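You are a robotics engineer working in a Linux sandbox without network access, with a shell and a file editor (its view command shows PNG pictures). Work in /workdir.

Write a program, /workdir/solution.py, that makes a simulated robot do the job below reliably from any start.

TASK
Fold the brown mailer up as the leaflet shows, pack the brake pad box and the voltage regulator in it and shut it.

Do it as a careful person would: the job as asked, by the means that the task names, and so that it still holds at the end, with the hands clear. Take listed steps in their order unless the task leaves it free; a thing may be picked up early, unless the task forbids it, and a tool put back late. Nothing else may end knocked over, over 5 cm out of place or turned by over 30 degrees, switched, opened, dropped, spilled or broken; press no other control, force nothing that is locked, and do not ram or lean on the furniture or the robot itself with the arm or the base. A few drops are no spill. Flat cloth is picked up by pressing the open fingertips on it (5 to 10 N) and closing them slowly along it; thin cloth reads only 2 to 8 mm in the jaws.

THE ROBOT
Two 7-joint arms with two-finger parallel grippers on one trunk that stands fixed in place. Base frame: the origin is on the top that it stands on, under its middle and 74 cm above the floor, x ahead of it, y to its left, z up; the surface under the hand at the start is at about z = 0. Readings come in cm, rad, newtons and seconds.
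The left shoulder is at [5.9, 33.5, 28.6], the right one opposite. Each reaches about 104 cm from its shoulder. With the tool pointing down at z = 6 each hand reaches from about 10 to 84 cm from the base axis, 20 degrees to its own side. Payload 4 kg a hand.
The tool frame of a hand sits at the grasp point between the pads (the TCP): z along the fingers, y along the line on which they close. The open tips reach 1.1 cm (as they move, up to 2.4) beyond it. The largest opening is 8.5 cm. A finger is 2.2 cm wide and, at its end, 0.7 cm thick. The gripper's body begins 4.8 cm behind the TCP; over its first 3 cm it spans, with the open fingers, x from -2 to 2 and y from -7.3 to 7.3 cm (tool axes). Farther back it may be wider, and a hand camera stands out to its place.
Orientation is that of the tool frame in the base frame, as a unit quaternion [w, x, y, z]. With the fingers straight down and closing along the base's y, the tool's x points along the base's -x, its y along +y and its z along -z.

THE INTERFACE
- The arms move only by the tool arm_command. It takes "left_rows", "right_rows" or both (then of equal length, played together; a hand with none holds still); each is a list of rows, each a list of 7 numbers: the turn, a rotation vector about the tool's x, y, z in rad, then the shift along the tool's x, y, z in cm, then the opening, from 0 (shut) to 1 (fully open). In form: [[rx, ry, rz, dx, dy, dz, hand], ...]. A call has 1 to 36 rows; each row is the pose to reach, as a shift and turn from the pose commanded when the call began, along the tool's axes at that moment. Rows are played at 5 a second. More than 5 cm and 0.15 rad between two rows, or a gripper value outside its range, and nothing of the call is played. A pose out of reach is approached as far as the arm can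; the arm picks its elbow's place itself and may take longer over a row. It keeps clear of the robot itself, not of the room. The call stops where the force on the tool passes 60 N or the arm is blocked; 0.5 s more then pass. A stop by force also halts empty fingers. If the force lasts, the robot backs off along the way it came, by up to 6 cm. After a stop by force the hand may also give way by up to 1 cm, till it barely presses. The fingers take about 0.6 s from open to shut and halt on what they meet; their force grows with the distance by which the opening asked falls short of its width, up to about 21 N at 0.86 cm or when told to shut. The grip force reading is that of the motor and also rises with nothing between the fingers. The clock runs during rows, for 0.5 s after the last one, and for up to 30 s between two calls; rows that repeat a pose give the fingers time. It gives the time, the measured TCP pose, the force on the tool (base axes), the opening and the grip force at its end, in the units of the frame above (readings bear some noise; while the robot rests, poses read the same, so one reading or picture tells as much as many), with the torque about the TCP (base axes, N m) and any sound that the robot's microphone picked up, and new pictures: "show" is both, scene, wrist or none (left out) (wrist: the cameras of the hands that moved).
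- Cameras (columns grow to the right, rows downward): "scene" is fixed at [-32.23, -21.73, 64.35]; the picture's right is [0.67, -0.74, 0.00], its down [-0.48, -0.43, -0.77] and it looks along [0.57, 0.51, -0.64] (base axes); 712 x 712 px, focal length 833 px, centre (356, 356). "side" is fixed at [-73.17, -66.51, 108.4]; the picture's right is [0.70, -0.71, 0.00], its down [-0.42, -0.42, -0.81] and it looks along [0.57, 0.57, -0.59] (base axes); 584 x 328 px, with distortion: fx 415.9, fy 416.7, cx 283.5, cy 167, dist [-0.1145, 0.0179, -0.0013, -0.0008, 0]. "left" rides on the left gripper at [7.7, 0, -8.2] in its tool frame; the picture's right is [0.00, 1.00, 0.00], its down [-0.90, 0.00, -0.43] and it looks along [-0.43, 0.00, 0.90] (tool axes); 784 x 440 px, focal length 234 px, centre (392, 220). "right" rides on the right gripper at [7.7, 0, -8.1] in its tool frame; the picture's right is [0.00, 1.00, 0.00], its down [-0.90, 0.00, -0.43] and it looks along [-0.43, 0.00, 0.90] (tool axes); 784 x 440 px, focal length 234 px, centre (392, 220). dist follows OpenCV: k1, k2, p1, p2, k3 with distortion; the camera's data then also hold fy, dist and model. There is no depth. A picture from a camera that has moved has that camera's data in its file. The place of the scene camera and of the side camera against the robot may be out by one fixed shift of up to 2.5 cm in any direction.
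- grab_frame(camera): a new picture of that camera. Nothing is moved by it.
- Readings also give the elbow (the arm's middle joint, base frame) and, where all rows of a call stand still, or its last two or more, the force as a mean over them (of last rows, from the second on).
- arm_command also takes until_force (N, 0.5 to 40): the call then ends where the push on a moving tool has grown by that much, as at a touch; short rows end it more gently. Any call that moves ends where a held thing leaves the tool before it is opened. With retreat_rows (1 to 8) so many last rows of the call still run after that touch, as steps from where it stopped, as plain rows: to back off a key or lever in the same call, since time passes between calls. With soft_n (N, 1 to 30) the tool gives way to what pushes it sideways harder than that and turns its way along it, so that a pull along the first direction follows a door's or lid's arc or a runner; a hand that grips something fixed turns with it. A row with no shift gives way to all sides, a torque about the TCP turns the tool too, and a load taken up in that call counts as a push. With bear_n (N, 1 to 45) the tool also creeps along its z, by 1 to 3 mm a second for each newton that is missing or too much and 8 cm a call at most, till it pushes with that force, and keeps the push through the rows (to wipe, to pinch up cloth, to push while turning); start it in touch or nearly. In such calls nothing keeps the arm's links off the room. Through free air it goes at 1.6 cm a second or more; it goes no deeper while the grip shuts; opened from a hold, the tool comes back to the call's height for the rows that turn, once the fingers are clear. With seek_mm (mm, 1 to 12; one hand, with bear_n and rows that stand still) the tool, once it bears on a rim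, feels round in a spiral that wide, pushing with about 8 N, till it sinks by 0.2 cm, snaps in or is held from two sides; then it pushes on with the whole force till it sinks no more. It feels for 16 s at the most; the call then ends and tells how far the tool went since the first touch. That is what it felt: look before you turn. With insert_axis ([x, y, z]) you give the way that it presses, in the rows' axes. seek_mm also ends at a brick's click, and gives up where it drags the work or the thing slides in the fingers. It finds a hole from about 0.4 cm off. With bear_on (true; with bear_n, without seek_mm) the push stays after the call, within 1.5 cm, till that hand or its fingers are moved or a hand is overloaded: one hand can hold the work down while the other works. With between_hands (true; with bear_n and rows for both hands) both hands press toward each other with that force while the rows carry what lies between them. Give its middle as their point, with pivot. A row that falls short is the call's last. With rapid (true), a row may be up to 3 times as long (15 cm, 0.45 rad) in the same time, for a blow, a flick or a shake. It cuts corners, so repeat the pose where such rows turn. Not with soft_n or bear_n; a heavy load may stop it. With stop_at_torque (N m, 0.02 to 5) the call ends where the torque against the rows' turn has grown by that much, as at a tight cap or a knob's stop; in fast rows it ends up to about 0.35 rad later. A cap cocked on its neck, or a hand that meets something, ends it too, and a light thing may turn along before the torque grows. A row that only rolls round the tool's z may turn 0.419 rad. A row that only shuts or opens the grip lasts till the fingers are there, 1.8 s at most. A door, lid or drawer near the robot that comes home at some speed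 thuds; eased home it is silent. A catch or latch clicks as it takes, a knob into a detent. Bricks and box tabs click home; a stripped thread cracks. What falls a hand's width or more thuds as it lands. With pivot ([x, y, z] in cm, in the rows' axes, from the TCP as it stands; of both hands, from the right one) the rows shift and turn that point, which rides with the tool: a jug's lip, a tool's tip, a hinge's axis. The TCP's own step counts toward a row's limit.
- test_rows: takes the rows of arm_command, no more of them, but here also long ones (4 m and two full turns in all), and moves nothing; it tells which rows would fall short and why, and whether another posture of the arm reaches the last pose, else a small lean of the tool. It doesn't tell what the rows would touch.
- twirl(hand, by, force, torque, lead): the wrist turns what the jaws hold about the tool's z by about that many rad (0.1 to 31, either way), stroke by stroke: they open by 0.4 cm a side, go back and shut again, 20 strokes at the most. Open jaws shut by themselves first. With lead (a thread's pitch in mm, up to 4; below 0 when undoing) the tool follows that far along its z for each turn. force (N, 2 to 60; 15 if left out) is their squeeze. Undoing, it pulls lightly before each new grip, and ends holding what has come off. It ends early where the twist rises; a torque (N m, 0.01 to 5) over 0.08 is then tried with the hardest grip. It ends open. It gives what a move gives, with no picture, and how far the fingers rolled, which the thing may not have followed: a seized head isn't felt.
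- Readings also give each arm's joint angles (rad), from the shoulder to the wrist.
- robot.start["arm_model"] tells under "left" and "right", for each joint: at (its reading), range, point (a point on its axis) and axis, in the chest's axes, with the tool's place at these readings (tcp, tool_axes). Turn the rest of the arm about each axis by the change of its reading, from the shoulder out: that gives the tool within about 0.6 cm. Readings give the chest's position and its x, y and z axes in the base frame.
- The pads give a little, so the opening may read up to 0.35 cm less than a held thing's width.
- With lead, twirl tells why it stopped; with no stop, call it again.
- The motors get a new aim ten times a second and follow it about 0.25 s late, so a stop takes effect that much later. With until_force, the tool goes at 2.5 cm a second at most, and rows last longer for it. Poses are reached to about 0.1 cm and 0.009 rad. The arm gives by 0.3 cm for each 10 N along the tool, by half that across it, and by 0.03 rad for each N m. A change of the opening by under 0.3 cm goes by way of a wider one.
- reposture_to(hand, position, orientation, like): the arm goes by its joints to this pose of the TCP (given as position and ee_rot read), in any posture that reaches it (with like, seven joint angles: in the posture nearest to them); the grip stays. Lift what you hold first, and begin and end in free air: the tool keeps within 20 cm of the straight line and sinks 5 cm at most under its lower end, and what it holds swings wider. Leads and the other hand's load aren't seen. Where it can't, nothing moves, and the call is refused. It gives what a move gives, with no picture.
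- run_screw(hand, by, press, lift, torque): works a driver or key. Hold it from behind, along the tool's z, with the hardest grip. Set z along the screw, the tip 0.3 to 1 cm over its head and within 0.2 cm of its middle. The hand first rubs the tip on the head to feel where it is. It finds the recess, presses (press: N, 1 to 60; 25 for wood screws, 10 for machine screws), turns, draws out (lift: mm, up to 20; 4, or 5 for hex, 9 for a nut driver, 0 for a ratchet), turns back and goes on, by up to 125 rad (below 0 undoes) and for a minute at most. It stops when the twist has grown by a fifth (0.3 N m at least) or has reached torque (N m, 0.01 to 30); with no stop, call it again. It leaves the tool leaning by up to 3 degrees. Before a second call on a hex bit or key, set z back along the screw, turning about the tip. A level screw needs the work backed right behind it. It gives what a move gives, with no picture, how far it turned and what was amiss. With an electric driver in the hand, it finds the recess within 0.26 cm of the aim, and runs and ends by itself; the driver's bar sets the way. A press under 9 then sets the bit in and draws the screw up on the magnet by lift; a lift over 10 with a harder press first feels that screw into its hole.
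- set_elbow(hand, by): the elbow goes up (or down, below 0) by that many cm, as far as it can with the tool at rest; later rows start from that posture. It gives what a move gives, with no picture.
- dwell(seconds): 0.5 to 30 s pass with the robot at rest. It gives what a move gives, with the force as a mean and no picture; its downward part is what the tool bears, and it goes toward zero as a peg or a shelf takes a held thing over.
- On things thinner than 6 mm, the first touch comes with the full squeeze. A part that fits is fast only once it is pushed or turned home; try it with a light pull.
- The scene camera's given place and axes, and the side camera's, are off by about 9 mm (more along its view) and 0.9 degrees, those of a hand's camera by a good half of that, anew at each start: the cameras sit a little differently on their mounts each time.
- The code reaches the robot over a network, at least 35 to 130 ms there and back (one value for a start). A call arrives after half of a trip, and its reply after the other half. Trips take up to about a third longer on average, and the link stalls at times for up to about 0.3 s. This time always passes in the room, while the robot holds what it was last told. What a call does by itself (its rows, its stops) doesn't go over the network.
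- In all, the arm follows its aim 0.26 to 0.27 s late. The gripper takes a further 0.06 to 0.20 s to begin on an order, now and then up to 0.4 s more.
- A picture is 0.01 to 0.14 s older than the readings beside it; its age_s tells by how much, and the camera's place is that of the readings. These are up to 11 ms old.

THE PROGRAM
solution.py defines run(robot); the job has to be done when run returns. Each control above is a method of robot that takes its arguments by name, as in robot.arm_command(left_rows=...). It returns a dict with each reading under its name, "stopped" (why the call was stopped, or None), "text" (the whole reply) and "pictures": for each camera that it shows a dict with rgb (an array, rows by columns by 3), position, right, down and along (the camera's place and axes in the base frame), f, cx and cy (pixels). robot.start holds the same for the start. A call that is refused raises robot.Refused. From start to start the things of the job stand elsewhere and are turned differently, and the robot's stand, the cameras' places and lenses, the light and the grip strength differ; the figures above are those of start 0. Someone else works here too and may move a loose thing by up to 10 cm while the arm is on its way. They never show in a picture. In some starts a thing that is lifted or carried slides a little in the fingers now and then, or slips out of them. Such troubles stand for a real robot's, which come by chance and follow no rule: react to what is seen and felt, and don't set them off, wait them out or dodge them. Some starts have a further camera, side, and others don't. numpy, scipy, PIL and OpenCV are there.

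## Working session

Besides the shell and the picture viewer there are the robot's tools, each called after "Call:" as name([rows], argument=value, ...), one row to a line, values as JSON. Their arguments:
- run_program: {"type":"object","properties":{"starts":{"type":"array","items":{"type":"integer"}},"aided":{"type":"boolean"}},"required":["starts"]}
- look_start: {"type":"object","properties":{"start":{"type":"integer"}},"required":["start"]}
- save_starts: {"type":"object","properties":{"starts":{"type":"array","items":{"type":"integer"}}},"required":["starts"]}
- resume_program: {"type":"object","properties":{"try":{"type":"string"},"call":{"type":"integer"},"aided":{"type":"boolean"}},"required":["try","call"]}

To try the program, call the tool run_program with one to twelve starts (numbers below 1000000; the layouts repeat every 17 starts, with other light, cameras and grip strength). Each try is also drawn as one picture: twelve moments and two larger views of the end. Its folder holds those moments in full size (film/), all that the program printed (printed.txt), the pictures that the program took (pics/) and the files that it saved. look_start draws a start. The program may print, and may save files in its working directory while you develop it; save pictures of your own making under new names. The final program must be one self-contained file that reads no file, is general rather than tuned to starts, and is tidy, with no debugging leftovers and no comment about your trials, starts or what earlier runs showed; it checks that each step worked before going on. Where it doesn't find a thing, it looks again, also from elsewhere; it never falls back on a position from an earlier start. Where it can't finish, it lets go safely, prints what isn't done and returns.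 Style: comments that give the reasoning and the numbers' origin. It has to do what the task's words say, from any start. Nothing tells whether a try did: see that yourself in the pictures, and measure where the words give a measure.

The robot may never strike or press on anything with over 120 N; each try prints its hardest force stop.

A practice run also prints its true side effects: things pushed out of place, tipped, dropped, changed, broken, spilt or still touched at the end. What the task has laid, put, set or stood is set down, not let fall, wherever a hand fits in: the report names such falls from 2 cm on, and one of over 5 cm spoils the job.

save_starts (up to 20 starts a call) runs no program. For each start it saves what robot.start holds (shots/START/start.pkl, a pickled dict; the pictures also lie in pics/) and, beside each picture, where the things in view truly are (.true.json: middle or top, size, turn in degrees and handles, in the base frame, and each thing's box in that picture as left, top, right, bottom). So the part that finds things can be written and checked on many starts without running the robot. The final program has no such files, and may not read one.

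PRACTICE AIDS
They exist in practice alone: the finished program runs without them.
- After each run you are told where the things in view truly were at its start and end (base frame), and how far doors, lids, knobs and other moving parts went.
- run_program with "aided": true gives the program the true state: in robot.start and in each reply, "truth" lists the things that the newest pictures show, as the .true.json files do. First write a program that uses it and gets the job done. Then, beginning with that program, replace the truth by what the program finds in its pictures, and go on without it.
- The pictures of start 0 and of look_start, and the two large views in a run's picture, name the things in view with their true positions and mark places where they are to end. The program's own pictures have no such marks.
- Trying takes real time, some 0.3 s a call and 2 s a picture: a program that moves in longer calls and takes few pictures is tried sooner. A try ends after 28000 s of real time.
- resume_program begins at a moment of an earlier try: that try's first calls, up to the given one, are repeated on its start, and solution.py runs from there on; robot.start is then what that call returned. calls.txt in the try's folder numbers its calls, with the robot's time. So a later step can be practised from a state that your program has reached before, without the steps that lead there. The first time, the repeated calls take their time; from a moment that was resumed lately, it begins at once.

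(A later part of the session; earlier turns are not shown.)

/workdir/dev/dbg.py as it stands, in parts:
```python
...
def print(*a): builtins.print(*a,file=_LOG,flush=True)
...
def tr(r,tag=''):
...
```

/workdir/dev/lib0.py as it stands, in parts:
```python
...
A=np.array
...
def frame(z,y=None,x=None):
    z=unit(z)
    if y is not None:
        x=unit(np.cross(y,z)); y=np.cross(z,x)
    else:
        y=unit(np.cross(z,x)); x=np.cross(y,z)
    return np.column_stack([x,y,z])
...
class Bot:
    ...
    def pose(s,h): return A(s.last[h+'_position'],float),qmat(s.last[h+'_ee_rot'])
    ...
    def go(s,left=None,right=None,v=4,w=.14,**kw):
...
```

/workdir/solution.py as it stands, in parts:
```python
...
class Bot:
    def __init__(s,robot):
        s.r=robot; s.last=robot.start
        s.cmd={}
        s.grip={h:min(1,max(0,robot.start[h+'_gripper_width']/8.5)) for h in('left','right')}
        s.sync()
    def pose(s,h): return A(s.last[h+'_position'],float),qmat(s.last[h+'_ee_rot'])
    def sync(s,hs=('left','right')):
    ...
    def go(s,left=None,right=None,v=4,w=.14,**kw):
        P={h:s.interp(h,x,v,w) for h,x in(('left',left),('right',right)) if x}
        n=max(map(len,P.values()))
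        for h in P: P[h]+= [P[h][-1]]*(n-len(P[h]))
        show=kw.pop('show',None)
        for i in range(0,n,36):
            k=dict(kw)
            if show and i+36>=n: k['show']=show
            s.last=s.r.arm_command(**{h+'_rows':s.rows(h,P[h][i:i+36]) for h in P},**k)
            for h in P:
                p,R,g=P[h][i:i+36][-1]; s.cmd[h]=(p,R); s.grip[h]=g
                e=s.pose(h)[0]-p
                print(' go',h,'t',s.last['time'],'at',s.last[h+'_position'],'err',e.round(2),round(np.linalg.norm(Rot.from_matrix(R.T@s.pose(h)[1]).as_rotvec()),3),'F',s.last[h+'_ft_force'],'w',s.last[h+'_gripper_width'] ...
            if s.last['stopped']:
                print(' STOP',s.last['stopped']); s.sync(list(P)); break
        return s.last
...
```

```bash
cd /workdir/runs; d=$(ls -d * | tail -1); cat $d/log.txt
```

```text
 go left t 2.0 at [36.01, 39.83, 29.04] err [ 0.01 -0.17  0.04] 0.004 F [-0.3, 0.3, -0.2] w 0.03 q [0.457, 0.01, 0.705, 1.908, -0.01, 1.222, -2.89]
 go right t 2.0 at [23.88, 14.06, 21.91] err [-0.12  0.06 -0.09] 0.006 F [0.1, -0.3, -0.5] w 0.0 q [0.932, 0.695, -0.099, 1.237, -0.309, 1.452, 2.199]
TR  2.0 ([14.2, 12.8, 0.2], 10.8, 0) F=0 B=-0 L=-0 T=-0 lBe=0 rBe=0 lO=-0 lT=-0 rO=-0 rT=-0 lW=0 rW=0 []
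 go right t 4.7 at [35.97, -12.1, 3.5] err [-0.03 -0.1   0.  ] 0.002 F [-0.2, 0.2, -0.4] w 0.0 q [0.634, 0.602, 0.04, 2.126, -0.054, 0.415, 2.587]
 go right t 7.2 at [36.01, -12.01, 2.38] err [ 0.01 -0.01  2.38] 0.003 F [0.0, 0.6, 0.4] w 0.0 q [0.632, 0.632, 0.033, 2.129, -0.052, 0.38, 2.583]
 STOP stopped in row 10 (right hand): the force on the tool changed by as much as was asked; the commanded pose now lies on the row's line, as far along as the tool got
[36.0, -12.01, 2.38] [0.2, -0.3, -0.1]
 go right t 10.1 at [35.97, -12.12, 2.94] err [-0.03 -0.12 -0.06] 0.007 F [0.1, 0.6, 0.3] w 8.51 q [0.618, 0.62, 0.014, 2.122, -0.017, 0.405, 2.559]
 go right t 13.8 at [36.0, -11.96, 1.09] err [0.   0.04 2.09] 0.005 F [0.4, -0.6, 1.4] w 8.51 q [0.614, 0.668, 0.009, 2.128, -0.012, 0.349, 2.552]
 STOP stopped in row 16 (right hand): the force on the tool changed by as much as was asked; the commanded pose now lies on the row's line, as far along as the tool got
[36.0, -11.95, 1.09] [1.1, 0.2, 0.5]
 go right t 18.6 at [14.14, 12.93, 3.43] err [-0.06  0.13  0.23] 0.006 F [-0.1, -0.1, 0.5] w 0.01 q [1.391, 0.733, 0.002, 1.784, -0.009, 0.623, 1.95]
 go right t 20.6 at [14.2, 12.84, 2.7] err [0.   0.04 2.7 ] 0.006 F [-0.6, 0.0, 1.3] w 0.01 q [1.388, 0.747, -0.002, 1.789, -0.005, 0.604, 1.946]
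 STOP stopped in row 7 (right hand): the force on the tool changed by as much as was asked; the commanded pose now lies on the row's line, as far along as the tool got
 go right t 22.2 at [14.57, 10.86, 2.69] err [-0.    0.02  0.09] 0.004 F [-0.1, 2.0, 3.1] w 0.01 q [1.365, 0.721, -0.01, 1.857, 0.003, 0.559, 1.955]
TR  22.2 ([14.4, 12.1, 0.2], 11.1, 0) F=0 B=0 L=0 lFe=0 rFe=0 lBe=0 rBe=0 lO=0 lT=-0 rO=0 rT=-0 rI=-0 []
 go right t 24.4 at [13.79, 14.69, 2.68] err [-0.04 -0.07  0.08] 0.006 F [0.9, -1.9, 5.0] w 0.01 q [1.4, 0.773, -0.009, 1.723, 0.01, 0.646, 1.915]
TR  24.4 ([14.1, 13.3, 0.2], 10.8, 0) F=0 B=0 L=0 lFe=0 rFe=0 lBe=0 rBe=0 lO=0 lT=0 lI=0 rO=0 rT=-0 []
 go right t 26.2 at [10.89, 14.19, 2.7] err [ 0.01 -0.01  0.1 ] 0.004 F [1.4, -0.1, 3.7] w 0.01 q [1.457, 0.759, -0.01, 1.756, 0.01, 0.625, 1.855]
TR  26.2 ([13.1, 13.2, 0.2], 10.9, 0) F=0 B=-0 L=0 lFe=0 rFe=0 lBe=0 rBe=0 lO=0 lT=0 lI=0 rO=0 rT=-0 []
 go right t 28.2 at [23.82, 13.95, 22.04] err [-0.18 -0.05  0.04] 0.006 F [0.5, -0.7, -0.2] w 0.01 q [0.93, 0.693, -0.105, 1.237, -0.304, 1.456, 2.19]
TR  28.2 ([13.1, 13.2, 0.2], 10.9, 0) F=0 B=-0 L=0 T=-0 lBe=0 rBe=0 lO=0 lT=0 rO=0 rT=-0 lW=0 rW=0 []
```

```bash
cd /workdir/dev; cat > e3.py <<'E'
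def Mf(pose):
    R=Rot.from_euler('z',pose[2]).as_matrix(); o=A([pose[0],pose[1],0]); return R,o
def run(robot):
    b=Bot(robot)
    D=frame([0,0,-1],y=[0,1,0])
    R=frame([-np.sin(.44),0,-np.cos(.44)],y=[0,1,0])
    r=b.go(right=[([24,14,22],R,0)],left=[([36,40,29],D,0)]); pose=tr(r)
    MR,o=Mf(pose); W=lambda *p:o+MR@A(p,float)
    RR=MR@frame([0,0,-1],x=[0,-1,0]); RL=MR@frame([0,0,-1],x=[0,1,0])
    b.go(right=[(W(0,-23.6,12),RR),(W(0,-23.6,4),)],left=[([34,20,20],RL),(W(3,-3,10),),(W(3,-3,4),)])
    b.go(right=[(W(0,-23.6,2.45),)],left=[(W(3,-3,2.4),)],v=.3)
    tr(b.go(right=[(W(0,-23.0,2.45),)],v=.1))
    def arc(a,r=6.15): a=np.radians(a); return (W(0,-15.8-1.1-r*np.cos(a),2.45+r*np.sin(a)),)
    for a in(5,10,15,20,30): tr(b.go(right=[arc(a)],v=.2),a)
    tr(b.go(right=[(W(0,-24,5),)],v=.5,show='both'),'rel')
    tr(robot.dwell(seconds=5))
E
cat lib0.py dbg.py e3.py > ../solution.py; cat > L <<'E'
#!/bin/bash
cd /workdir/runs; d=$(ls -d * | tail -${1:-1} | head -1); echo $d; cat $d/log.txt
E
chmod +x L
```

```text
(no output)
```

Call:
run_program(starts=[1], aided=true)

```text
start 1: the program ran to its end; ended at 24 s after 11 calls; force stops 0; side effects: returns is still touched; picture: runs/004_start1/film.png
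truly, at the start (base frame, cm): brown mailer middle [14.2, 12.8, 0.2], turned -79.0 degrees; brake pad box middle [28.9, -4.5, 0.9], turned -26.0 degrees; brown mailer inside top [14.6, 12.8, 0.3], turned -79.0 degrees; voltage regulator middle [32.1, 38.9, 0.9], turned 150.0 degrees; brown mailer right lid wing middle [32.3, 6.0, 0.2], turned to 0.0 degrees (shut 90.0, open 0.0); mailer leaflet middle [51.7, 19.7, 13.3], turned -90.0 degrees; brown mailer tuck flap middle [38.0, 17.3, 0.2], turned to -0.0 degrees (shut 90.0, open 0.0); brown mailer lid middle [30.4, 15.8, 0.2], turned to -0.0 degrees (shut 90.0, open 0.0); brown mailer right back ear middle [24.3, 3.7, 0.2], turned to 0.0 degrees (shut 90.0, open 0.0); brown mailer back wall middle [22.4, 14.3, 0.2], turned to -0.0 degrees (shut 90.0, open 0.0); brown mailer right outer wall middle [16.5, 1.0, 0.2], turned to -0.0 degrees (shut 90.0, open 0.0); red plug middle [23.2, -11.4, 0.7], turned -90.0 degrees; brown mailer right wall top middle [17.1, -2.4, 0.2], turned to -0.0 degrees (shut 90.0, open 0.0); brown mailer left lid wing middle [28.5, 25.7, 0.2], turned to 0.0 degrees (shut 90.0, open 0.0); brown mailer right inner wall middle [17.8, -5.8, 0.2], turned to -0.0 degrees (shut 90.0, open 0.0); brown mailer left back ear middle [20.3, 24.9, 0.2], turned to 0.0 degrees (shut 90.0, open 0.0)
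truly, at the end (base frame, cm): brown mailer middle [14.3, 12.8, 0.2], turned -79.0 degrees; brake pad box middle [28.9, -4.5, 0.9], turned -26.0 degrees; brown mailer inside top [14.7, 12.8, 0.3], turned -79.0 degrees; voltage regulator middle [32.1, 38.9, 0.9], turned 150.0 degrees; red plug middle [23.0, -11.1, 0.7], turned -94.0 degrees; brown mailer back wall middle [22.4, 14.3, 0.2], turned to 0.0 degrees (shut 90.0, open 0.0); brown mailer right inner wall middle [17.8, -5.8, 0.2], turned to -0.0 degrees (shut 90.0, open 0.0); red plug middle [23.2, -16.6, 0.7], turned -90.0 degrees; red lead middle [11.4, -13.8, 0.3]; brown mailer right back ear middle [24.3, 3.7, 0.2], turned to 0.0 degrees (shut 90.0, open 0.0); brown mailer right wall top middle [17.2, -2.4, 0.2], turned to -0.0 degrees (shut 90.0, open 0.0); brown mailer right outer wall middle [16.5, 1.0, 0.2], turned to 0.0 degrees (shut 90.0, open 0.0); blue plug middle [23.2, -19.9, 0.7], turned -90.0 degrees; brown mailer front wall middle [6.1, 11.2, 0.2], turned to -0.0 degrees (shut 90.0, open 0.0); brown mailer right front ear middle [8.3, 0.7, 0.2], turned to 0.0 degrees (shut 90.0, open 0.0); brown mailer lid middle [30.4, 15.8, 0.2], turned to -0.0 degrees (shut 90.0, open 0.0)
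truly, parts that move: brown mailer right lid wing turns from 90 (shut) to 0 (open) degrees: 0 at the start, 0 to 0 on the way, 0 at the end; brown mailer tuck flap turns from 90 (shut) to 0 (open) degrees: -0 at the start, -0 to -0 on the way, -0 at the end; brown mailer lid turns from 90 (shut) to 0 (open) degrees: -0 at the start, -0 to -0 on the way, -0 at the end; brown mailer right back ear turns from 90 (shut) to 0 (open) degrees: 0 at the start, 0 to 0 on the way, 0 at the end; brown mailer back wall turns from 90 (shut) to 0 (open) degrees: -0 at the start, -0 to -0 on the way, 0 at the end; brown mailer right outer wall turns from 90 (shut) to 0 (open) degrees: -0 at the start, -0 to -0 on the way, 0 at the end; brown mailer right wall top turns from 90 (shut) to 0 (open) degrees: -0 at the start, -0 to -0 on the way, -0 at the end; brown mailer left lid wing turns from 90 (shut) to 0 (open) degrees: 0 at the start, 0 to 0 on the way, 0 at the end
```

```bash
/workdir/dev/L
```

```text
004_start1
 go left t 2.0 at [36.01, 39.83, 29.04] err [ 0.01 -0.17  0.04] 0.004 F [-0.3, 0.3, -0.2] w 0.03 q [0.457, 0.01, 0.705, 1.908, -0.01, 1.222, -2.89]
 go right t 2.0 at [23.88, 14.06, 21.91] err [-0.12  0.06 -0.09] 0.006 F [0.1, -0.3, -0.5] w 0.0 q [0.932, 0.695, -0.099, 1.237, -0.309, 1.452, 2.199]
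TR  2.0 ([14.2, 12.8, 0.2], 10.8, 0) F=0 B=-0 L=-0 T=-0 lBe=0 rBe=0 lO=-0 lT=-0 rO=-0 rT=-0 lW=0 rW=0 []
 go left t 6.2 at [17.61, 10.51, 4.06] err [-0.1   0.1   0.06] 0.007 F [0.4, 0.6, 0.1] w 0.03 q [1.143, 0.48, 0.068, 2.471, -0.148, 0.197, -2.702]
 go right t 6.2 at [18.68, -10.38, 4.08] err [0.06 0.   0.08] 0.001 F [-0.1, 0.3, -0.1] w 0.0 q [0.499, 0.632, -0.761, 2.436, 1.122, 0.469, 2.672]
 go left t 8.0 at [17.65, 10.39, 2.66] err [-0.06 -0.02  0.26] 0.002 F [-3.3, -0.6, 9.9] w 0.03 q [1.117, 0.534, 0.038, 2.478, -0.161, 0.134, -2.686]
 go right t 8.0 at [18.68, -10.31, 2.72] err [0.06 0.07 0.27] 0.005 F [-0.4, -0.8, 7.7] w 0.0 q [0.559, 0.661, -0.688, 2.445, 1.225, 0.431, 2.574]
 go right t 10.0 at [18.6, -10.07, 2.7] err [ 0.09 -0.28  0.25] 0.012 F [0.5, -4.8, 9.5] w 0.0 q [0.569, 0.668, -0.695, 2.433, 1.206, 0.45, 2.58]
TR  10.0 ([14.3, 12.8, 0.2], 10.5, 0) F=0 B=0 L=-0 rFe=0 rBe=0 rO=0 rT=-0 rI=-0 []
 go right t 11.2 at [18.49, -9.78, 2.97] err [-0.02  0.04 -0.02] 0.003 F [-0.4, 1.0, 0.1] w 0.0 q [0.557, 0.661, -0.709, 2.431, 1.194, 0.447, 2.592]
TR 5 11.2 ([14.3, 12.8, 0.2], 10.5, 0) F=0 B=0 L=-0 rFe=0 rBe=0 rO=0 rT=-0 rI=-0 []
 go right t 12.4 at [18.52, -9.73, 3.5] err [ 0.02  0.02 -0.02] 0.004 F [1.0, -1.3, -1.1] w 0.0 q [0.536, 0.651, -0.738, 2.426, 1.154, 0.464, 2.628]
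TR 10 12.4 ([14.3, 12.8, 0.2], 10.5, 0) F=-0 B=0 L=-0 rFe=0 rBe=0 rO=0 rT=-0 rI=-0 []
 go right t 13.6 at [18.4, -9.61, 4.1] err [-0.08  0.03  0.06] 0.003 F [-0.3, 0.2, 0.3] w 0.0 q [0.517, 0.639, -0.77, 2.419, 1.112, 0.485, 2.662]
TR 15 13.6 ([14.3, 12.8, 0.2], 10.5, 0) F=-0 B=0 L=-0 rFe=0 rBe=0 rO=0 rT=-0 rI=-0 []
 go right t 14.8 at [18.44, -9.43, 4.59] err [-0.01  0.05  0.04] 0.003 F [0.4, -0.5, 0.8] w 0.0 q [0.497, 0.632, -0.799, 2.409, 1.073, 0.506, 2.695]
TR 20 14.8 ([14.3, 12.8, 0.2], 10.5, 0) F=-0 B=0 L=-0 rFe=0 rBe=0 rO=0 rT=-0 rI=-0 []
 go right t 16.6 at [18.32, -9.04, 5.56] err [-0.04 -0.01  0.03] 0.003 F [-0.1, 0.8, -0.3] w 0.0 q [0.471, 0.618, -0.85, 2.391, 1.009, 0.543, 2.744]
TR 30 16.6 ([14.3, 12.8, 0.2], 10.5, 0) F=-0 B=0 L=-0 rFe=0 rBe=0 rO=0 rT=-0 rI=-0 []
 go right t 18.0 at [18.67, -10.77, 5.02] err [-0.02  0.01  0.02] 0.003 F [1.0, 0.6, 0.4] w 0.0 q [0.449, 0.611, -0.817, 2.438, 1.07, 0.497, 2.723]
TR rel 18.0 ([14.3, 12.8, 0.2], 10.5, 0) F=-0 B=0 L=-0 rFe=0 rBe=0 rO=0 rT=-0 rI=-0 []
TR  23.6 ([14.3, 12.8, 0.2], 10.5, 0) F=-0 B=0 L=-0 rFe=0 rBe=0 rO=0 rT=-0 rI=-0 []
```

```bash
cd /workdir/dev; sed -i 's/W(3,-3,/W(4,-5.5,/g' e3.py; cat lib0.py dbg.py e3.py > ../solution.py
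```

```text
(no output)
```

Call:
run_program(starts=[6], aided=true)

```text
start 6: the program ran to its end; ended at 24 s after 11 calls; force stops 0; side effects: returns is still touched; picture: runs/005_start6/film.png
truly, at the start (base frame, cm): brown mailer middle [12.8, 15.7, 0.2], turned -85.0 degrees; brake pad box middle [31.0, -2.2, 0.9], turned -40.0 degrees; brown mailer inside top [13.2, 15.7, 0.3], turned -85.0 degrees; voltage regulator middle [18.7, 42.0, 0.9], turned 27.0 degrees; mailer leaflet middle [51.2, 18.5, 13.3], turned -87.0 degrees; brown mailer right lid wing middle [30.0, 7.0, 0.2], turned to 0.0 degrees (shut 90.0, open 0.0); brown mailer tuck flap middle [37.0, 17.6, 0.2], turned to -0.0 degrees (shut 90.0, open 0.0); brown mailer lid middle [29.2, 17.0, 0.2], turned to -0.0 degrees (shut 90.0, open 0.0); brown mailer right back ear middle [21.8, 5.6, 0.2], turned to 0.0 degrees (shut 90.0, open 0.0); brown mailer back wall middle [21.1, 16.4, 0.2], turned to -0.0 degrees (shut 90.0, open 0.0); red plug middle [23.2, -11.4, 0.7], turned -90.0 degrees; brown mailer left lid wing middle [28.4, 27.0, 0.2], turned to 0.0 degrees (shut 90.0, open 0.0); brown mailer right outer wall middle [13.8, 3.7, 0.2], turned to -0.0 degrees (shut 90.0, open 0.0); brown mailer right wall top middle [14.1, 0.3, 0.2], turned to -0.0 degrees (shut 90.0, open 0.0); brown mailer right inner wall middle [14.3, -3.1, 0.2], turned to -0.0 degrees (shut 90.0, open 0.0); red plug middle [23.2, -16.6, 0.7], turned -90.0 degrees
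truly, at the end (base frame, cm): brown mailer middle [12.9, 15.9, 0.2], turned -86.0 degrees; brake pad box middle [31.0, -2.2, 0.9], turned -40.0 degrees; brown mailer inside top [13.3, 15.9, 0.3], turned -86.0 degrees; voltage regulator middle [18.7, 42.0, 0.9], turned 27.0 degrees; brown mailer right back ear middle [21.8, 5.7, 0.2], turned to 0.0 degrees (shut 90.0, open 0.0); brown mailer right inner wall middle [14.3, -3.0, 0.2], turned to 0.1 degrees (shut 90.0, open 0.0); brown mailer back wall middle [21.2, 16.5, 0.2], turned to 0.0 degrees (shut 90.0, open 0.0); brown mailer right outer wall middle [13.8, 3.9, 0.2], turned to 0.0 degrees (shut 90.0, open 0.0); red lead middle [11.4, -14.0, 0.3]; brown mailer right wall top middle [14.0, 0.4, 0.2], turned to -0.1 degrees (shut 90.0, open 0.0); red plug middle [23.2, -11.4, 0.7], turned -90.0 degrees; red plug middle [23.2, -16.6, 0.7], turned -90.0 degrees; brown mailer right front ear middle [5.5, 4.6, 0.2], turned to 0.0 degrees (shut 90.0, open 0.0); brown mailer right lid wing middle [30.0, 7.1, 0.2], turned to 0.0 degrees (shut 90.0, open 0.0); brown mailer front wall middle [4.7, 15.3, 0.2], turned to 0.0 degrees (shut 90.0, open 0.0); brown mailer lid middle [29.3, 17.1, 0.2], turned to -0.0 degrees (shut 90.0, open 0.0)
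truly, parts that move: brown mailer right lid wing turns from 90 (shut) to 0 (open) degrees: 0 at the start, 0 to 0 on the way, 0 at the end; brown mailer tuck flap turns from 90 (shut) to 0 (open) degrees: -0 at the start, -0 to -0 on the way, -0 at the end; brown mailer lid turns from 90 (shut) to 0 (open) degrees: -0 at the start, -0 to -0 on the way, -0 at the end; brown mailer right back ear turns from 90 (shut) to 0 (open) degrees: 0 at the start, 0 to 0 on the way, 0 at the end; brown mailer back wall turns from 90 (shut) to 0 (open) degrees: -0 at the start, -0 to -0 on the way, 0 at the end; brown mailer left lid wing turns from 90 (shut) to 0 (open) degrees: 0 at the start, 0 to 0 on the way, 0 at the end; brown mailer right outer wall turns from 90 (shut) to 0 (open) degrees: -0 at the start, -0 to 3.1 on the way, 0 at the end; brown mailer right wall top turns from 90 (shut) to 0 (open) degrees: -0 at the start, -0.1 to 11.5 on the way, -0.1 at the end
```

```bash
/workdir/dev/L | sed 's/ q \[.*//'
```

```text
005_start6
 go left t 2.0 at [36.11, 40.11, 28.95] err [ 0.11  0.11 -0.05] 0.004 F [-0.3, -0.9, 0.2] w 0.01
 go right t 2.0 at [24.08, 13.98, 21.95] err [ 0.08 -0.02 -0.05] 0.003 F [0.4, 0.5, -0.1] w 0.0
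TR  2.0 ([12.8, 15.7, 0.2], 4.4, 0) F=0 B=-0 L=-0 T=-0 lBe=0 rBe=0 lO=-0 rO=-0 rT=-0 rI=-0 lW=0 rW=0 []
 go left t 6.5 at [17.15, 10.54, 4.01] err [-0.06  0.02  0.01] 0.003 F [0.2, -0.2, 0.5] w 0.01
 go right t 6.5 at [14.49, -7.87, 3.98] err [-0.11 -0.04 -0.02] 0.006 F [0.3, 0.2, -0.1] w 0.0
 go left t 8.3 at [17.2, 10.47, 2.67] err [-0.01 -0.05  0.27] 0.003 F [-0.6, 0.6, 8.5] w 0.01
 go right t 8.3 at [14.65, -7.77, 2.41] err [ 0.05  0.06 -0.04] 0.005 F [1.2, -0.6, -0.4] w 0.0
 go right t 10.3 at [14.58, -7.51, 2.4] err [ 0.03 -0.28 -0.05] 0.006 F [1.5, -4.7, 1.2] w 0.0
TR  10.3 ([12.8, 15.7, 0.2], 4.3, 0) F=-0 B=0 L=-0 rFe=0 rBe=0 rO=0 rT=-0 rI=-0 rW=0 []
 go right t 11.6 at [14.56, -7.47, 2.86] err [ 0.01 -0.21 -0.13] 0.006 F [0.1, -4.0, -0.2] w 0.0
TR 5 11.6 ([12.9, 15.7, 0.2], 4.0, 0) F=-0 B=0 L=-0 rFe=0 rBe=0 rO=2 rT=0 rI=0 rW=0 []
 go right t 12.8 at [14.5, -7.42, 3.47] err [-0.05 -0.23 -0.05] 0.006 F [0.0, -4.9, 0.3] w 0.0
TR 10 12.8 ([12.9, 15.8, 0.2], 3.9, 0) F=-0 B=0 L=-0 rFe=0 rBe=0 rO=3 rT=2 rI=2 rW=0 []
 go right t 14.0 at [14.5, -7.38, 3.87] err [-0.04 -0.31 -0.17] 0.007 F [-1.1, -5.6, 0.6] w 0.0
TR 15 14.0 ([12.9, 15.8, 0.2], 3.9, 0) F=-0 B=0 L=-0 rFe=0 rBe=0 rO=3 rT=3 rI=3 rW=0 []
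 go right t 15.2 at [14.47, -7.2, 4.43] err [-0.06 -0.29 -0.12] 0.006 F [-0.4, -4.6, 0.6] w 0.0
TR 20 15.2 ([12.9, 15.8, 0.2], 4.0, 0) F=0 B=0 L=-0 rFe=0 rBe=0 rO=3 rT=6 rI=6 rW=0 []
 go right t 17.1 at [14.47, -6.79, 5.41] err [-0.02 -0.33 -0.12] 0.007 F [-0.7, -5.8, 2.1] w 0.0
TR 30 17.1 ([12.9, 15.9, 0.2], 3.9, 0) F=0 B=0 L=-0 rFe=0 rBe=0 rO=2 rT=12 rI=11 rW=0 []
 go right t 18.5 at [14.68, -8.22, 5.02] err [0.05 0.01 0.02] 0.005 F [0.3, 0.7, 0.0] w 0.0
TR rel 18.5 ([12.9, 15.9, 0.2], 3.9, 0) F=0 B=0 L=-0 rFe=0 rBe=0 rO=0 rT=-0 rI=0 rW=0 []
TR  24.1 ([12.9, 15.9, 0.2], 3.9, 0) F=0 B=0 L=-0 rFe=0 rBe=0 rO=0 rT=-0 rI=0 rW=0 []
```

```bash
cd /workdir/dev; cat > e4.py <<'E'
def Mf(pose):
    R=Rot.from_euler('z',pose[2]).as_matrix(); o=A([pose[0],pose[1],0]); return R,o
def ang(r,n):
    for t in r['truth']:
        if t['name']=='brown mailer '+n: return t['now']
def run(robot):
    b=Bot(robot)
    D=frame([0,0,-1],y=[0,1,0])
    R=frame([-np.sin(.44),0,-np.cos(.44)],y=[0,1,0])
    r=b.go(right=[([24,14,22],R,0)],left=[([36,40,29],D,0)]); pose=tr(r)
    MR,o=Mf(pose); W=lambda *p:o+MR@A(p,float)
    RR=MR@frame([0,0,-1],x=[0,-1,0]); RL=MR@frame([0,0,-1],x=[0,1,0])
    X=7.7
    b.go(right=[(W(X,-15,12),RR),(W(X,-15,4),)],left=[([34,24,20],RL),(W(16,6,10),),(W(16,6,4),)])
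    b.go(right=[(W(X,-15,2.45),)],left=[(W(16,6,2.4),)],v=.3)
    b.go(left=[(W(16,6,4),None,1),(W(16,6,4),),(W(16,6,4),),(W(16,6,4),),(W(15,6,2),)])
    b.go(left=[(W(15,6,.8),)],v=.3)
    def arc(a,r=4.5): a=np.radians(a); return (W(X,-8.48-1.1-r*np.cos(a),2.45+r*np.sin(a)),)
    cur=0
    for A_ in (25,45,70,90,110,130,150):
        if cur<40:
            b.go(right=[arc(max(0,cur-2),5.2)],v=1)
            r=b.go(right=[arc(a) for a in np.arange(max(0,cur-2),min(A_,45)+1,5)],v=.4)
        if A_>45:
            h=2.0
            y=4.67*np.cos(np.radians(A_)) if A_<=90 else h/np.tan(np.radians(A_))
            if cur>=40: b.go(right=[(W(X,-15,2.55+h),)])
            r=b.go(right=[(W(X,-8.48-1.1-.15-y,2.55+h),)],v=.5)
        tr(r,A_); r=robot.dwell(seconds=3); print(r['right_ft_force'],ang(r,'right back ear'))
        p=MR.T@(b.cmd['right'][0]-o)
        r=b.go(right=[(W(X,-15,p[2]),)],v=1); tr(r,'rel'); c0=ang(r,'right back ear')
        r=robot.dwell(seconds=10); cur=ang(r,'right back ear'); print('rest',c0,cur)
    for i in range(3): r=robot.dwell(seconds=30); print(ang(r,'right back ear'))
    b.go(right=[(W(X,-15,12),)],show='both')
E
cat lib0.py dbg.py e4.py > ../solution.py
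```

```text
(no output)
```

Call:
run_program(starts=[6], aided=true)

```text
start 6: the program ran to its end; ended at 246 s after 46 calls; force stops 0; side effects: returns back is still touched; returns lid is still touched; picture: runs/006_start6/film.png
truly, at the start (base frame, cm): brown mailer middle [12.8, 15.7, 0.2], turned -85.0 degrees; brake pad box middle [31.0, -2.2, 0.9], turned -40.0 degrees; brown mailer inside top [13.2, 15.7, 0.3], turned -85.0 degrees; voltage regulator middle [18.7, 42.0, 0.9], turned 27.0 degrees; mailer leaflet middle [51.2, 18.5, 13.3], turned -87.0 degrees; brown mailer right lid wing middle [30.0, 7.0, 0.2], turned to 0.0 degrees (shut 90.0, open 0.0); brown mailer tuck flap middle [37.0, 17.6, 0.2], turned to -0.0 degrees (shut 90.0, open 0.0); brown mailer lid middle [29.2, 17.0, 0.2], turned to -0.0 degrees (shut 90.0, open 0.0); brown mailer right back ear middle [21.8, 5.6, 0.2], turned to 0.0 degrees (shut 90.0, open 0.0); brown mailer back wall middle [21.1, 16.4, 0.2], turned to -0.0 degrees (shut 90.0, open 0.0); red plug middle [23.2, -11.4, 0.7], turned -90.0 degrees; brown mailer left lid wing middle [28.4, 27.0, 0.2], turned to 0.0 degrees (shut 90.0, open 0.0); brown mailer right outer wall middle [13.8, 3.7, 0.2], turned to -0.0 degrees (shut 90.0, open 0.0); brown mailer right wall top middle [14.1, 0.3, 0.2], turned to -0.0 degrees (shut 90.0, open 0.0); brown mailer right inner wall middle [14.3, -3.1, 0.2], turned to -0.0 degrees (shut 90.0, open 0.0); red plug middle [23.2, -16.6, 0.7], turned -90.0 degrees
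truly, at the end (base frame, cm): brown mailer middle [12.8, 15.8, 0.2], turned -86.0 degrees; brake pad box middle [31.0, -2.2, 0.9], turned -40.0 degrees; brown mailer inside top [13.2, 15.9, 0.3], turned -86.0 degrees; voltage regulator middle [18.7, 42.0, 0.9], turned 27.0 degrees; brown mailer left lid wing middle [28.5, 27.0, 0.2], turned to 0.4 degrees (shut 90.0, open 0.0); brown mailer lid middle [29.2, 17.1, 0.2], turned to 0.0 degrees (shut 90.0, open 0.0); brown mailer left back ear middle [20.2, 27.2, 0.2], turned to 0.2 degrees (shut 90.0, open 0.0); brown mailer back wall middle [21.1, 16.5, 0.2], turned to -0.0 degrees (shut 90.0, open 0.0); brown mailer tuck flap middle [37.0, 17.6, 0.2], turned to 0.1 degrees (shut 90.0, open 0.0); brown mailer right back ear middle [21.6, 7.8, 2.4], turned to 86.5 degrees (shut 90.0, open 0.0); brown mailer right wall top middle [14.0, 0.4, 0.2], turned to -0.0 degrees (shut 90.0, open 0.0); brown mailer right outer wall middle [13.7, 3.9, 0.2], turned to -0.0 degrees (shut 90.0, open 0.0); brown mailer right inner wall middle [14.2, -3.0, 0.2], turned to -0.0 degrees (shut 90.0, open 0.0); brown mailer right lid wing middle [30.0, 7.1, 0.2], turned to 0.1 degrees (shut 90.0, open 0.0); brown mailer left outer wall middle [11.9, 27.8, 0.2], turned to 0.0 degrees (shut 90.0, open 0.0); red plug middle [23.2, -11.4, 0.7], turned -90.0 degrees
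truly, parts that move: brown mailer right lid wing turns from 90 (shut) to 0 (open) degrees: 0 at the start, 0 to 0.1 on the way, 0.1 at the end; brown mailer tuck flap turns from 90 (shut) to 0 (open) degrees: -0 at the start, -0 to 0.1 on the way, 0.1 at the end; brown mailer lid turns from 90 (shut) to 0 (open) degrees: -0 at the start, -0 to -0 on the way, 0 at the end; brown mailer right back ear turns from 90 (shut) to 0 (open) degrees: 0 at the start, 0 to 151.1 on the way, 86.5 at the end; brown mailer back wall turns from 90 (shut) to 0 (open) degrees: -0 at the start, -0 to -0 on the way, -0 at the end; brown mailer left lid wing turns from 90 (shut) to 0 (open) degrees: 0 at the start, 0 to 0.4 on the way, 0.4 at the end; brown mailer right outer wall turns from 90 (shut) to 0 (open) degrees: -0 at the start, -0 to -0 on the way, -0 at the end; brown mailer right wall top turns from 90 (shut) to 0 (open) degrees: -0 at the start, -0 to -0 on the way, -0 at the end
```

```bash
/workdir/dev/L | grep -v "^ go"
```

```text
006_start6
TR  2.0 ([12.8, 15.7, 0.2], 4.4, 0) F=0 B=-0 L=-0 T=-0 lBe=0 rBe=0 lO=-0 rO=-0 rT=-0 rI=-0 lW=0 rW=0 []
TR 25 16.3 ([12.8, 15.7, 0.2], 4.5, 0) B=-0 L=0 T=0 lBe=0 rBe=22 lO=0 rO=-0 rT=-0 rI=-0 lW=0 rW=0 []
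[0.1, -4.3, 1.3] 21.9
TR rel 20.9 ([12.8, 15.8, 0.2], 4.3, 0) B=-0 L=0 T=0 lBe=0 rBe=7 lO=0 rO=-0 rT=-0 rI=-0 lW=0 rW=0 []
rest 6.7 6.7
TR 45 35.1 ([12.8, 15.8, 0.2], 4.2, 0) B=-0 L=0 T=0 lBe=0 rBe=45 lO=0 rO=-0 rT=-0 rI=-0 lW=0 rW=0 []
[0.6, -3.4, 2.0] 45.1
TR rel 40.0 ([12.8, 15.8, 0.2], 4.2, 0) B=-0 L=0 T=0 lBe=0 rBe=22 lO=0 rO=-0 rT=-0 rI=-0 lW=0 rW=0 []
rest 21.6 21.6
TR 70 55.0 ([12.8, 15.9, 0.2], 4.2, 0) B=-0 L=0 T=0 rFe=-0 lBe=0 rBe=69 lO=0 rO=0 rT=-0 rI=-0 lW=0 rW=0 []
[0.1, -0.4, -0.8] 68.6
TR rel 60.0 ([12.8, 15.9, 0.2], 4.2, 0) B=-0 L=0 T=0 lBe=0 rBe=37 lO=0 rO=0 rT=-0 rI=-0 lW=0 rW=0 []
rest 36.7 36.7
TR 90 75.1 ([12.8, 15.9, 0.2], 4.2, 0) B=-0 L=0 T=0 rFe=-0 lBe=0 rBe=88 lO=0 rO=0 rT=-0 rI=-0 lW=0 rW=0 []
[-0.2, -1.0, 0.1] 88.0
TR rel 80.5 ([12.8, 15.9, 0.2], 4.1, 0) B=-0 L=0 T=0 lBe=0 rBe=48 lO=0 rO=0 rT=-0 rI=-0 lW=0 rW=0 []
rest 48.3 48.3
TR 110 95.0 ([12.8, 15.9, 0.2], 4.1, 0) B=-0 L=0 T=0 rFe=-0 lBe=0 rBe=106 lO=0 rO=-0 rT=-0 rI=-0 lW=0 rW=0 []
[0.8, -0.5, 0.1] 105.6
TR rel 100.5 ([12.8, 15.9, 0.2], 4.1, 0) B=-0 L=0 T=0 lBe=0 rBe=59 lO=0 rO=-0 rT=-0 rI=-0 lW=0 rW=0 []
rest 59.0 59.0
TR 130 115.4 ([12.8, 15.9, 0.2], 4.1, 0) B=-0 L=0 T=0 rFe=-0 lBe=0 rBe=128 lO=0 rO=-0 rT=-0 rI=-0 lW=0 rW=0 []
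[-0.8, -1.4, 0.7] 127.1
TR rel 121.0 ([12.8, 15.9, 0.2], 4.1, 0) B=-0 L=0 T=0 lBe=0 rBe=72 lO=0 rO=-0 rT=-0 rI=-0 lW=0 rW=0 []
rest 71.8 71.8
TR 150 136.6 ([12.8, 15.9, 0.2], 4.1, 0) B=-0 L=0 T=0 rFe=-0 lBe=0 rBe=151 lO=0 rO=-0 rT=-0 rI=-0 lW=0 rW=0 []
[-0.6, -0.5, 0.2] 150.7
TR rel 142.8 ([12.8, 15.9, 0.2], 4.1, 0) B=-0 L=0 T=0 lBe=0 rBe=87 lO=0 rO=-0 rT=-0 rI=-0 lW=0 rW=0 []
rest 86.6 86.6
86.5
86.5
86.5
```

```bash
cd /workdir/dev
cat > core.py <<'E'
import numpy as np
from scipy.spatial.transform import Rotation as Rot

HANDS = ("left", "right")
EX, EY, EZ = np.eye(3)
rad = np.radians


def vec(*v):
    return np.array(v, float)


def unit(v):
    return np.asarray(v, float) / np.linalg.norm(v)


def turn(axis, degrees):
    return Rot.from_rotvec(np.asarray(axis, float) * rad(degrees)).as_matrix()


def rotvec(R):
    return Rot.from_matrix(R).as_rotvec()


def sin(degrees):
    return np.sin(rad(degrees))


def cos(degrees):
    return np.cos(rad(degrees))


def down(camera_side):
    """Tool axes with the fingers straight down and the hand camera on the given side."""
    x = unit(camera_side)
    return np.column_stack([x, np.cross(-EZ, x), -EZ])


OPEN = 8.5


def tip_length(gap):
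    return np.sqrt(5.715 ** 2 - (gap / 2 - 0.62) ** 2) - 3.29


class Pose:
    def __init__(self, p, R, gap):
        self.p, self.R, self.gap = np.asarray(p, float), R, gap

    def moved(self, shift=0, gap=None):
        return Pose(self.p + shift, self.R, self.gap if gap is None else gap)


def tip_at(point, R, gap, offset=(0, 0, 0)):
    """Pose that has the point `offset` from the middle between the fingertips at `point`."""
    return Pose(np.asarray(point, float) - offset - R[:, 2] * tip_length(gap), R, gap)


class Place:
    def __init__(self, x, y, yaw):
        self.x, self.y, self.yaw = x, y, yaw
        self.o, self.R = vec(x, y, 0), turn(EZ, yaw)

    def __call__(self, a):
        if isinstance(a, Pose):
            return Pose(self.o + self.R @ a.p, self.R @ a.R, a.gap)
        if isinstance(a, list):
            return [self(b) for b in a]
        return self.o + np.asarray(a, float) @ self.R.T

    def local(self, a):
        if isinstance(a, Pose):
            return Pose(self.R.T @ (a.p - self.o), self.R.T @ a.R, a.gap)
        return (np.asarray(a, float) - self.o) @ self.R


def between(start, poses, step=4.0, twist=0.14):
    out = []
    for end in poses:
        v = rotvec(start.R.T @ end.R)
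        n = int(np.ceil(max(1, np.linalg.norm(end.p - start.p) / step, np.linalg.norm(v) / twist,
                            abs(end.gap - start.gap) / min(2.5, 2 * step))))
        for t in np.arange(1, n + 1) / n:
            out.append(Pose(start.p + t * (end.p - start.p), start.R @ Rot.from_rotvec(t * v).as_matrix(),
                            start.gap + t * (end.gap - start.gap)))
        start = end
    return out


class Arm:
    def __init__(self, model, chest):
        self.at, self.limits = np.array(model["at"]), np.array(model["range"])
        self.points = np.array(model["point"]) + chest
        self.axes = np.array([unit(a) for a in model["axis"]])
        self.tcp = np.array(model["tcp"]) + chest
        self.tool = Rot.from_matrix(np.array(model["tool_axes"]).T).as_matrix()
        self.K = np.array([np.cross(np.eye(3), a) for a in self.axes])

    def forward(self, q):
        """q: (n, 7)"""
        n = len(q)
        R, t = np.tile(np.eye(3), (n, 1, 1)), np.zeros((n, 3))
        points, axes = np.empty((n, 7, 3)), np.empty((n, 7, 3))
        for j, K in enumerate(self.K):
            points[:, j], axes[:, j] = R @ self.points[j] + t, R @ self.axes[j]
            a = (q[:, j] - self.at[j])[:, None, None]
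            R = R @ (np.eye(3) + np.sin(a) * K + (1 - np.cos(a)) * (K @ K))
            t = points[:, j] - R @ self.points[j]
        return R @ self.tcp + t, R @ self.tool, points, axes

    def solve(self, q, p, R, rounds):
        lo, hi = self.limits.T
        for _ in range(rounds):
            at, axes_now, points, axes = self.forward(q)
            miss = np.hstack([(p - at) / 30, rotvec(R @ axes_now.transpose(0, 2, 1))])
            J = np.concatenate([np.cross(axes, at[:, None] - points) / 30, axes], 2).transpose(0, 2, 1)
            inverse = J.transpose(0, 2, 1) @ np.linalg.inv(J @ J.transpose(0, 2, 1) + 1e-4 * np.eye(6))
            wish = 0.3 * (np.maximum(0, lo + 0.4 - q) - np.maximum(0, q - hi + 0.4))
            wish[:, 2] -= 0.05 * q[:, 2]
            dq = (inverse @ (miss[..., None] - J @ wish[..., None]))[..., 0] + wish
            q = np.clip(q + dq / np.maximum(1, np.abs(dq).max(1, keepdims=True) / 0.4), lo, hi)
        return q, np.linalg.norm(miss, axis=1)

    def postures(self, poses):
        """Joint paths along the poses, from several windings of the wrist, with their room to the limits."""
        path = [poses[0]] + between(poses[0], poses[1:], 3.0, 0.15)
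        w = path[0].p - 31 * path[0].R[:, 2] - self.points[1]
        q1 = np.arctan2(w[1], w[0]) * self.axes[0, 2]
        q = np.array([[q1, 0.5, 0, 1.9, a, b, c] for a in (-1.8, 0, 1.8) for b in (-0.7, 0.7) for c in (-2.2, 0, 2.2)])
        q, miss = self.solve(q, path[0].p, path[0].R, 40)
        track, room = [], np.full(len(q), 1.0)
        for pose in path:
            q, miss = self.solve(q, pose.p, pose.R, 4)
            gap = np.minimum(q - self.limits[:, 0], self.limits[:, 1] - q) * [1, 1, 1, 3, 1, 1, 1]
            room = np.minimum(room, gap.min(1) - 20 * miss)
            track.append(q)
        return np.array(track).transpose(1, 0, 2), room


class Robot:
    def __init__(self, robot):
        self.io, self.now = robot, robot.start
        self.arm = {h: Arm(robot.start["arm_model"][h], robot.start["chest position"]) for h in HANDS}
        self.aim = {h: self.pose(h) for h in HANDS}
        for h in HANDS:
            if self.now[h + "_finger_force"] > 8:
                self.aim[h].gap = 0

    def pose(self, hand):
        w, x, y, z = self.now[hand + "_ee_rot"]
        return Pose(self.now[hand + "_position"], Rot.from_quat([x, y, z, w]).as_matrix(),
                    float(np.clip(self.now[hand + "_gripper_width"], 0, OPEN)))

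    def joints(self, hand):
        return np.array(self.now[hand + "_joint angles"])

    def rows(self, hand, path):
        a = self.aim[hand]
        return [[*map(float, rotvec(a.R.T @ b.R)), *map(float, a.R.T @ (b.p - a.p)),
                 float(np.clip(b.gap / OPEN, 0, 1))] for b in path]

    def move_both(self, goals, step=4.0, twist=0.14, **options):
        paths = {h: between(self.aim[h], g, step, twist) for h, g in goals.items()}
        n = max(map(len, paths.values()))
        for i in range(0, n, 36):
            parts = {h: (p + [p[-1]] * n)[i:min(n, i + 36)] for h, p in paths.items()}
            self.now = self.io.arm_command(**{h + "_rows": self.rows(h, p) for h, p in parts.items()}, **options)
            for h, part in parts.items():
                got = self.pose(h)
                trace(self, h, part[-1])
                if self.now["stopped"]:
                    fine = between(self.aim[h], part, 0.03)
                    self.aim[h] = min(fine, key=lambda a: np.linalg.norm(a.p - got.p) + 5 * np.linalg.norm(a.R - got.R))
                    if np.linalg.norm(self.aim[h].p - got.p) > 0.3:
                        self.aim[h] = got.moved(gap=self.aim[h].gap)
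                else:
                    self.aim[h] = part[-1]
            if self.now["stopped"]:
                return False
        return True

    def move(self, hand, poses, step=4.0, twist=0.14, **options):
        return self.move_both({hand: poses if isinstance(poses, list) else [poses]}, step, twist, **options)

    def shift(self, hand, by, step=4.0, gap=None, **options):
        return self.move(hand, self.aim[hand].moved(by, gap), step, **options)

    def travel(self, hand, poses, height=24):
        """Go through free air to the first of the poses, in a posture that reaches them all."""
        arm, first = self.arm[hand], poses[0]
        over = first.moved(EZ * max(0, height - first.p[2]))
        self.shift(hand, EZ * max(0, height - self.aim[hand].p[2]), gap=first.gap)
        track, room = arm.postures([over] + poses)
        q = self.joints(hand)
        cost = (-np.minimum(room, 0.35) + 0.01 * np.abs(track[:, 0] - q).sum(1)
                + 0.01 * np.abs(np.diff(track, axis=1)).sum((1, 2)) + 0.1 * np.abs(track[:, :, 2]).max(1))
        best = np.argmin(cost)
        print("travel", hand, "room", room[best].round(2), track[best, 0].round(2), track[best, -1].round(2))
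        x, y, z, w = Rot.from_matrix(over.R).as_quat()
        self.now = self.io.reposture_to(hand=hand, position=over.p.tolist(), orientation=[w, x, y, z],
                                        like=track[best, 0].tolist())
        self.aim[hand] = over
        trace(self, hand, over)
        return self.move(hand, first)
E
cat >> dbg.py <<'E'
def trace(bot,h,want):
    got=bot.pose(h); n=bot.now
    print(' go',h[0],n['time'],np.round(got.p,1),'err',(got.p-want.p).round(2),round(np.linalg.norm(rotvec(want.R.T@got.R)),3),'F',n[h+'_ft_force'],'w',n[h+'_gripper_width'],'q',np.round(n[h+'_joint angles'],1), (n['stopped'] or '')[:90],[l for l in n['text'].split('\n') if not l.startswith(('left_','right_','time','chest','left joints allow','right joints allow','stopped'))] or '')
def true_place(bot,tag=''):
    p=tr(bot.now,tag)
    return None if p is None else Place(p[0],p[1],np.degrees(p[2]))
def snap(bot,*cams):
    for c in cams or ('scene',): bot.io.grab_frame(camera=c)
E
cat > steps.py <<'E'
CARD = 0.3
HALF_X, HALF_Y = 5.15, 8.82
WALL = 6.3
LID = 9.96
TUCK = 5.65
MID = CARD / 2


def press(bot, hand, pose):
    bot.travel(hand, [pose.moved(3 * EZ), pose])
    bot.move(hand, pose.moved(0.5 * EZ), 1.5)
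    bot.move(hand, pose.moved(-0.35 * EZ), 0.25)


def front_wall(bot, box, hand, y):
    R = down(-EX)

    def at(angle, r, lift=0.0):
        return tip_at([-HALF_X - r * cos(angle) - MID * sin(angle), y, 0.06 + r * sin(angle) + lift], R, 0, 1.1 * EX)
    start = at(0, WALL + 0.8)
    bot.travel(hand, box([start.moved(2 * EZ), start, at(90, 6), at(150, 5)]))
    bot.move(hand, box(start), 0.6)
    bot.move(hand, box(at(0, WALL - 1.0)), 0.15, until_force=2.5)
    r = -box.local(bot.aim[hand]).p[0] - 1.1 - HALF_X
    print('edge', r)
    r -= 0.3
    bot.move(hand, box([at(a, r) for a in (0, 0, 3, 6, 10, 15, 20, 26, 32, 38, 44, 50)]), 1)
    tr(bot.now, 50)
    bot.move(hand, box([at(60, r, -0.2), at(70, r, -0.5), at(80, r, -0.9), at(90, 4.8)]), 1)
    tr(bot.now, 90)
    bot.move(hand, box([at(a, 4.8, 0.09 - MID * cos(a)) for a in (100, 110, 120, 130, 140, 147, 152)]), 1)
    tr(bot.now, 152)
    bot.move(hand, box([at(a, 4.8, 0.2) for a in (140, 125, 110, 95, 80, 65)] + [at(65, 4.8, 5)]), 1.5)
    tr(bot.now, 'rest')


def wall_grip(y, camera, gap=0.0, angle=87):
    R = turn(EY, angle - 90) @ down(camera * EY)
    return tip_at([-HALF_X - 4.0 * cos(angle), y, MID + 4.0 * sin(angle)], R, 0).moved(gap=gap)


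def hold(bot, box, hand, y, camera, then=()):
    g = box(wall_grip(y, camera, 4))
    bot.travel(hand, [g.moved(5 * EZ), g] + [b(wall_grip(y, camera)) for b in then])
    bot.move(hand, [g, g.moved(gap=1), g.moved(gap=0), g.moved(gap=0), g.moved(gap=0)], 1.2)


def slide(bot, box, hand, to):
    bot.move(hand, to(box.local(bot.aim[hand])), 1.0, 0.06)


def chain(back, lid):
    """tuck hinge for the back wall's angle and the lid's angle against it"""
    return vec(HALF_X + WALL * cos(back) + LID * cos(back + lid), 0, MID + WALL * sin(back) + LID * sin(back + lid))


def back_wall(bot, box, hand, holder, camera):
    def tool(slope):
        return turn(EY, 90 - slope) @ down(camera * EY)
    hinge = chain(0, 0)
    gap = 7.0

    def at(angle, r, lift=0.0, gap=gap, slope=82):
        R = tool(slope)
        return tip_at([hinge[0] + r * cos(angle) + MID * sin(angle), 0, 0.14 + r * sin(angle) + lift], R, gap,
                      gap / 2 * (turn(EY, 90 - slope) @ EX))

    def held(back, lid, slope, slack=0.0):
        p = chain(back, lid)
        p = p - slack * unit(p - [HALF_X, 0, MID])
        return tip_at(p + 3.3 * vec(cos(slope), 0, sin(slope)), tool(slope), 0)
    start = at(0, TUCK + 0.8)
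    bot.travel(hand, box([start.moved(2 * EZ), start, held(0, 0, 82), held(60, 0, 70)]))
    bot.move(hand, box(start), 0.6)
    bot.move(hand, box(at(0, TUCK - 1.0)), 0.15, until_force=2.5)
    r = TUCK + (box.local(bot.aim[hand]).p - at(0, TUCK).p)[0]
    print('edge', r); tr(bot.now)
    r -= 0.3
    bot.move(hand, box([at(a, r) for a in (0, 0, 3, 6, 10, 15, 20, 26, 32, 38, 44, 50)]), 1)
    tr(bot.now, 50)
    bot.move(hand, box([at(60, r, -0.2), at(70, r, -0.5), at(82, r, -0.9), at(82, 3.3)]), 1)
    tr(bot.now, 82)
    bot.move(hand, box([at(82, 3.3, gap=g) for g in (6, 5, 4, 3, 2, 1, 0.3)] + [held(0, 0, 82)] * 3), 1)
    tr(bot.now, 'pinched'); snap(bot)
    for a in [(20, 0, 82, .1), (40, 0, 70, .1), (60, 0, 60, .1), (70, 0, 55, .1), (60, -15, 55), (60, -35, 55), (70, -55, 55), (90, -60, 60), (110, -60, 65)]:
        bot.move(hand, box(held(*a)), 1)
        tr(bot.now, a)
    snap(bot)
E
cat > m1.py <<'E'
def run(robot):
    bot=Robot(robot)
    box=true_place(bot)
    press(bot,'left',box(tip_at([14,0,CARD],turn(EY,10)@down(EX),OPEN)))
    front_wall(bot,box,'right',2.5)
    bot.shift('left',12*EZ); box=true_place(bot); snap(bot)
    to=Place(9.5,14,0)
    hold(bot,box,'right',-2.5,1); box=true_place(bot)
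    slide(bot,box,'right',to); box=true_place(bot)
    back_wall(bot,box,'left','right',1)
E
cat > B <<'E'
#!/bin/bash
cd /workdir/dev; cat core.py dbg.py steps.py $1 > ../solution.py; python3 -m py_compile ../solution.py
E
chmod +x B; ./B m1.py
```

```text
(no output)
```

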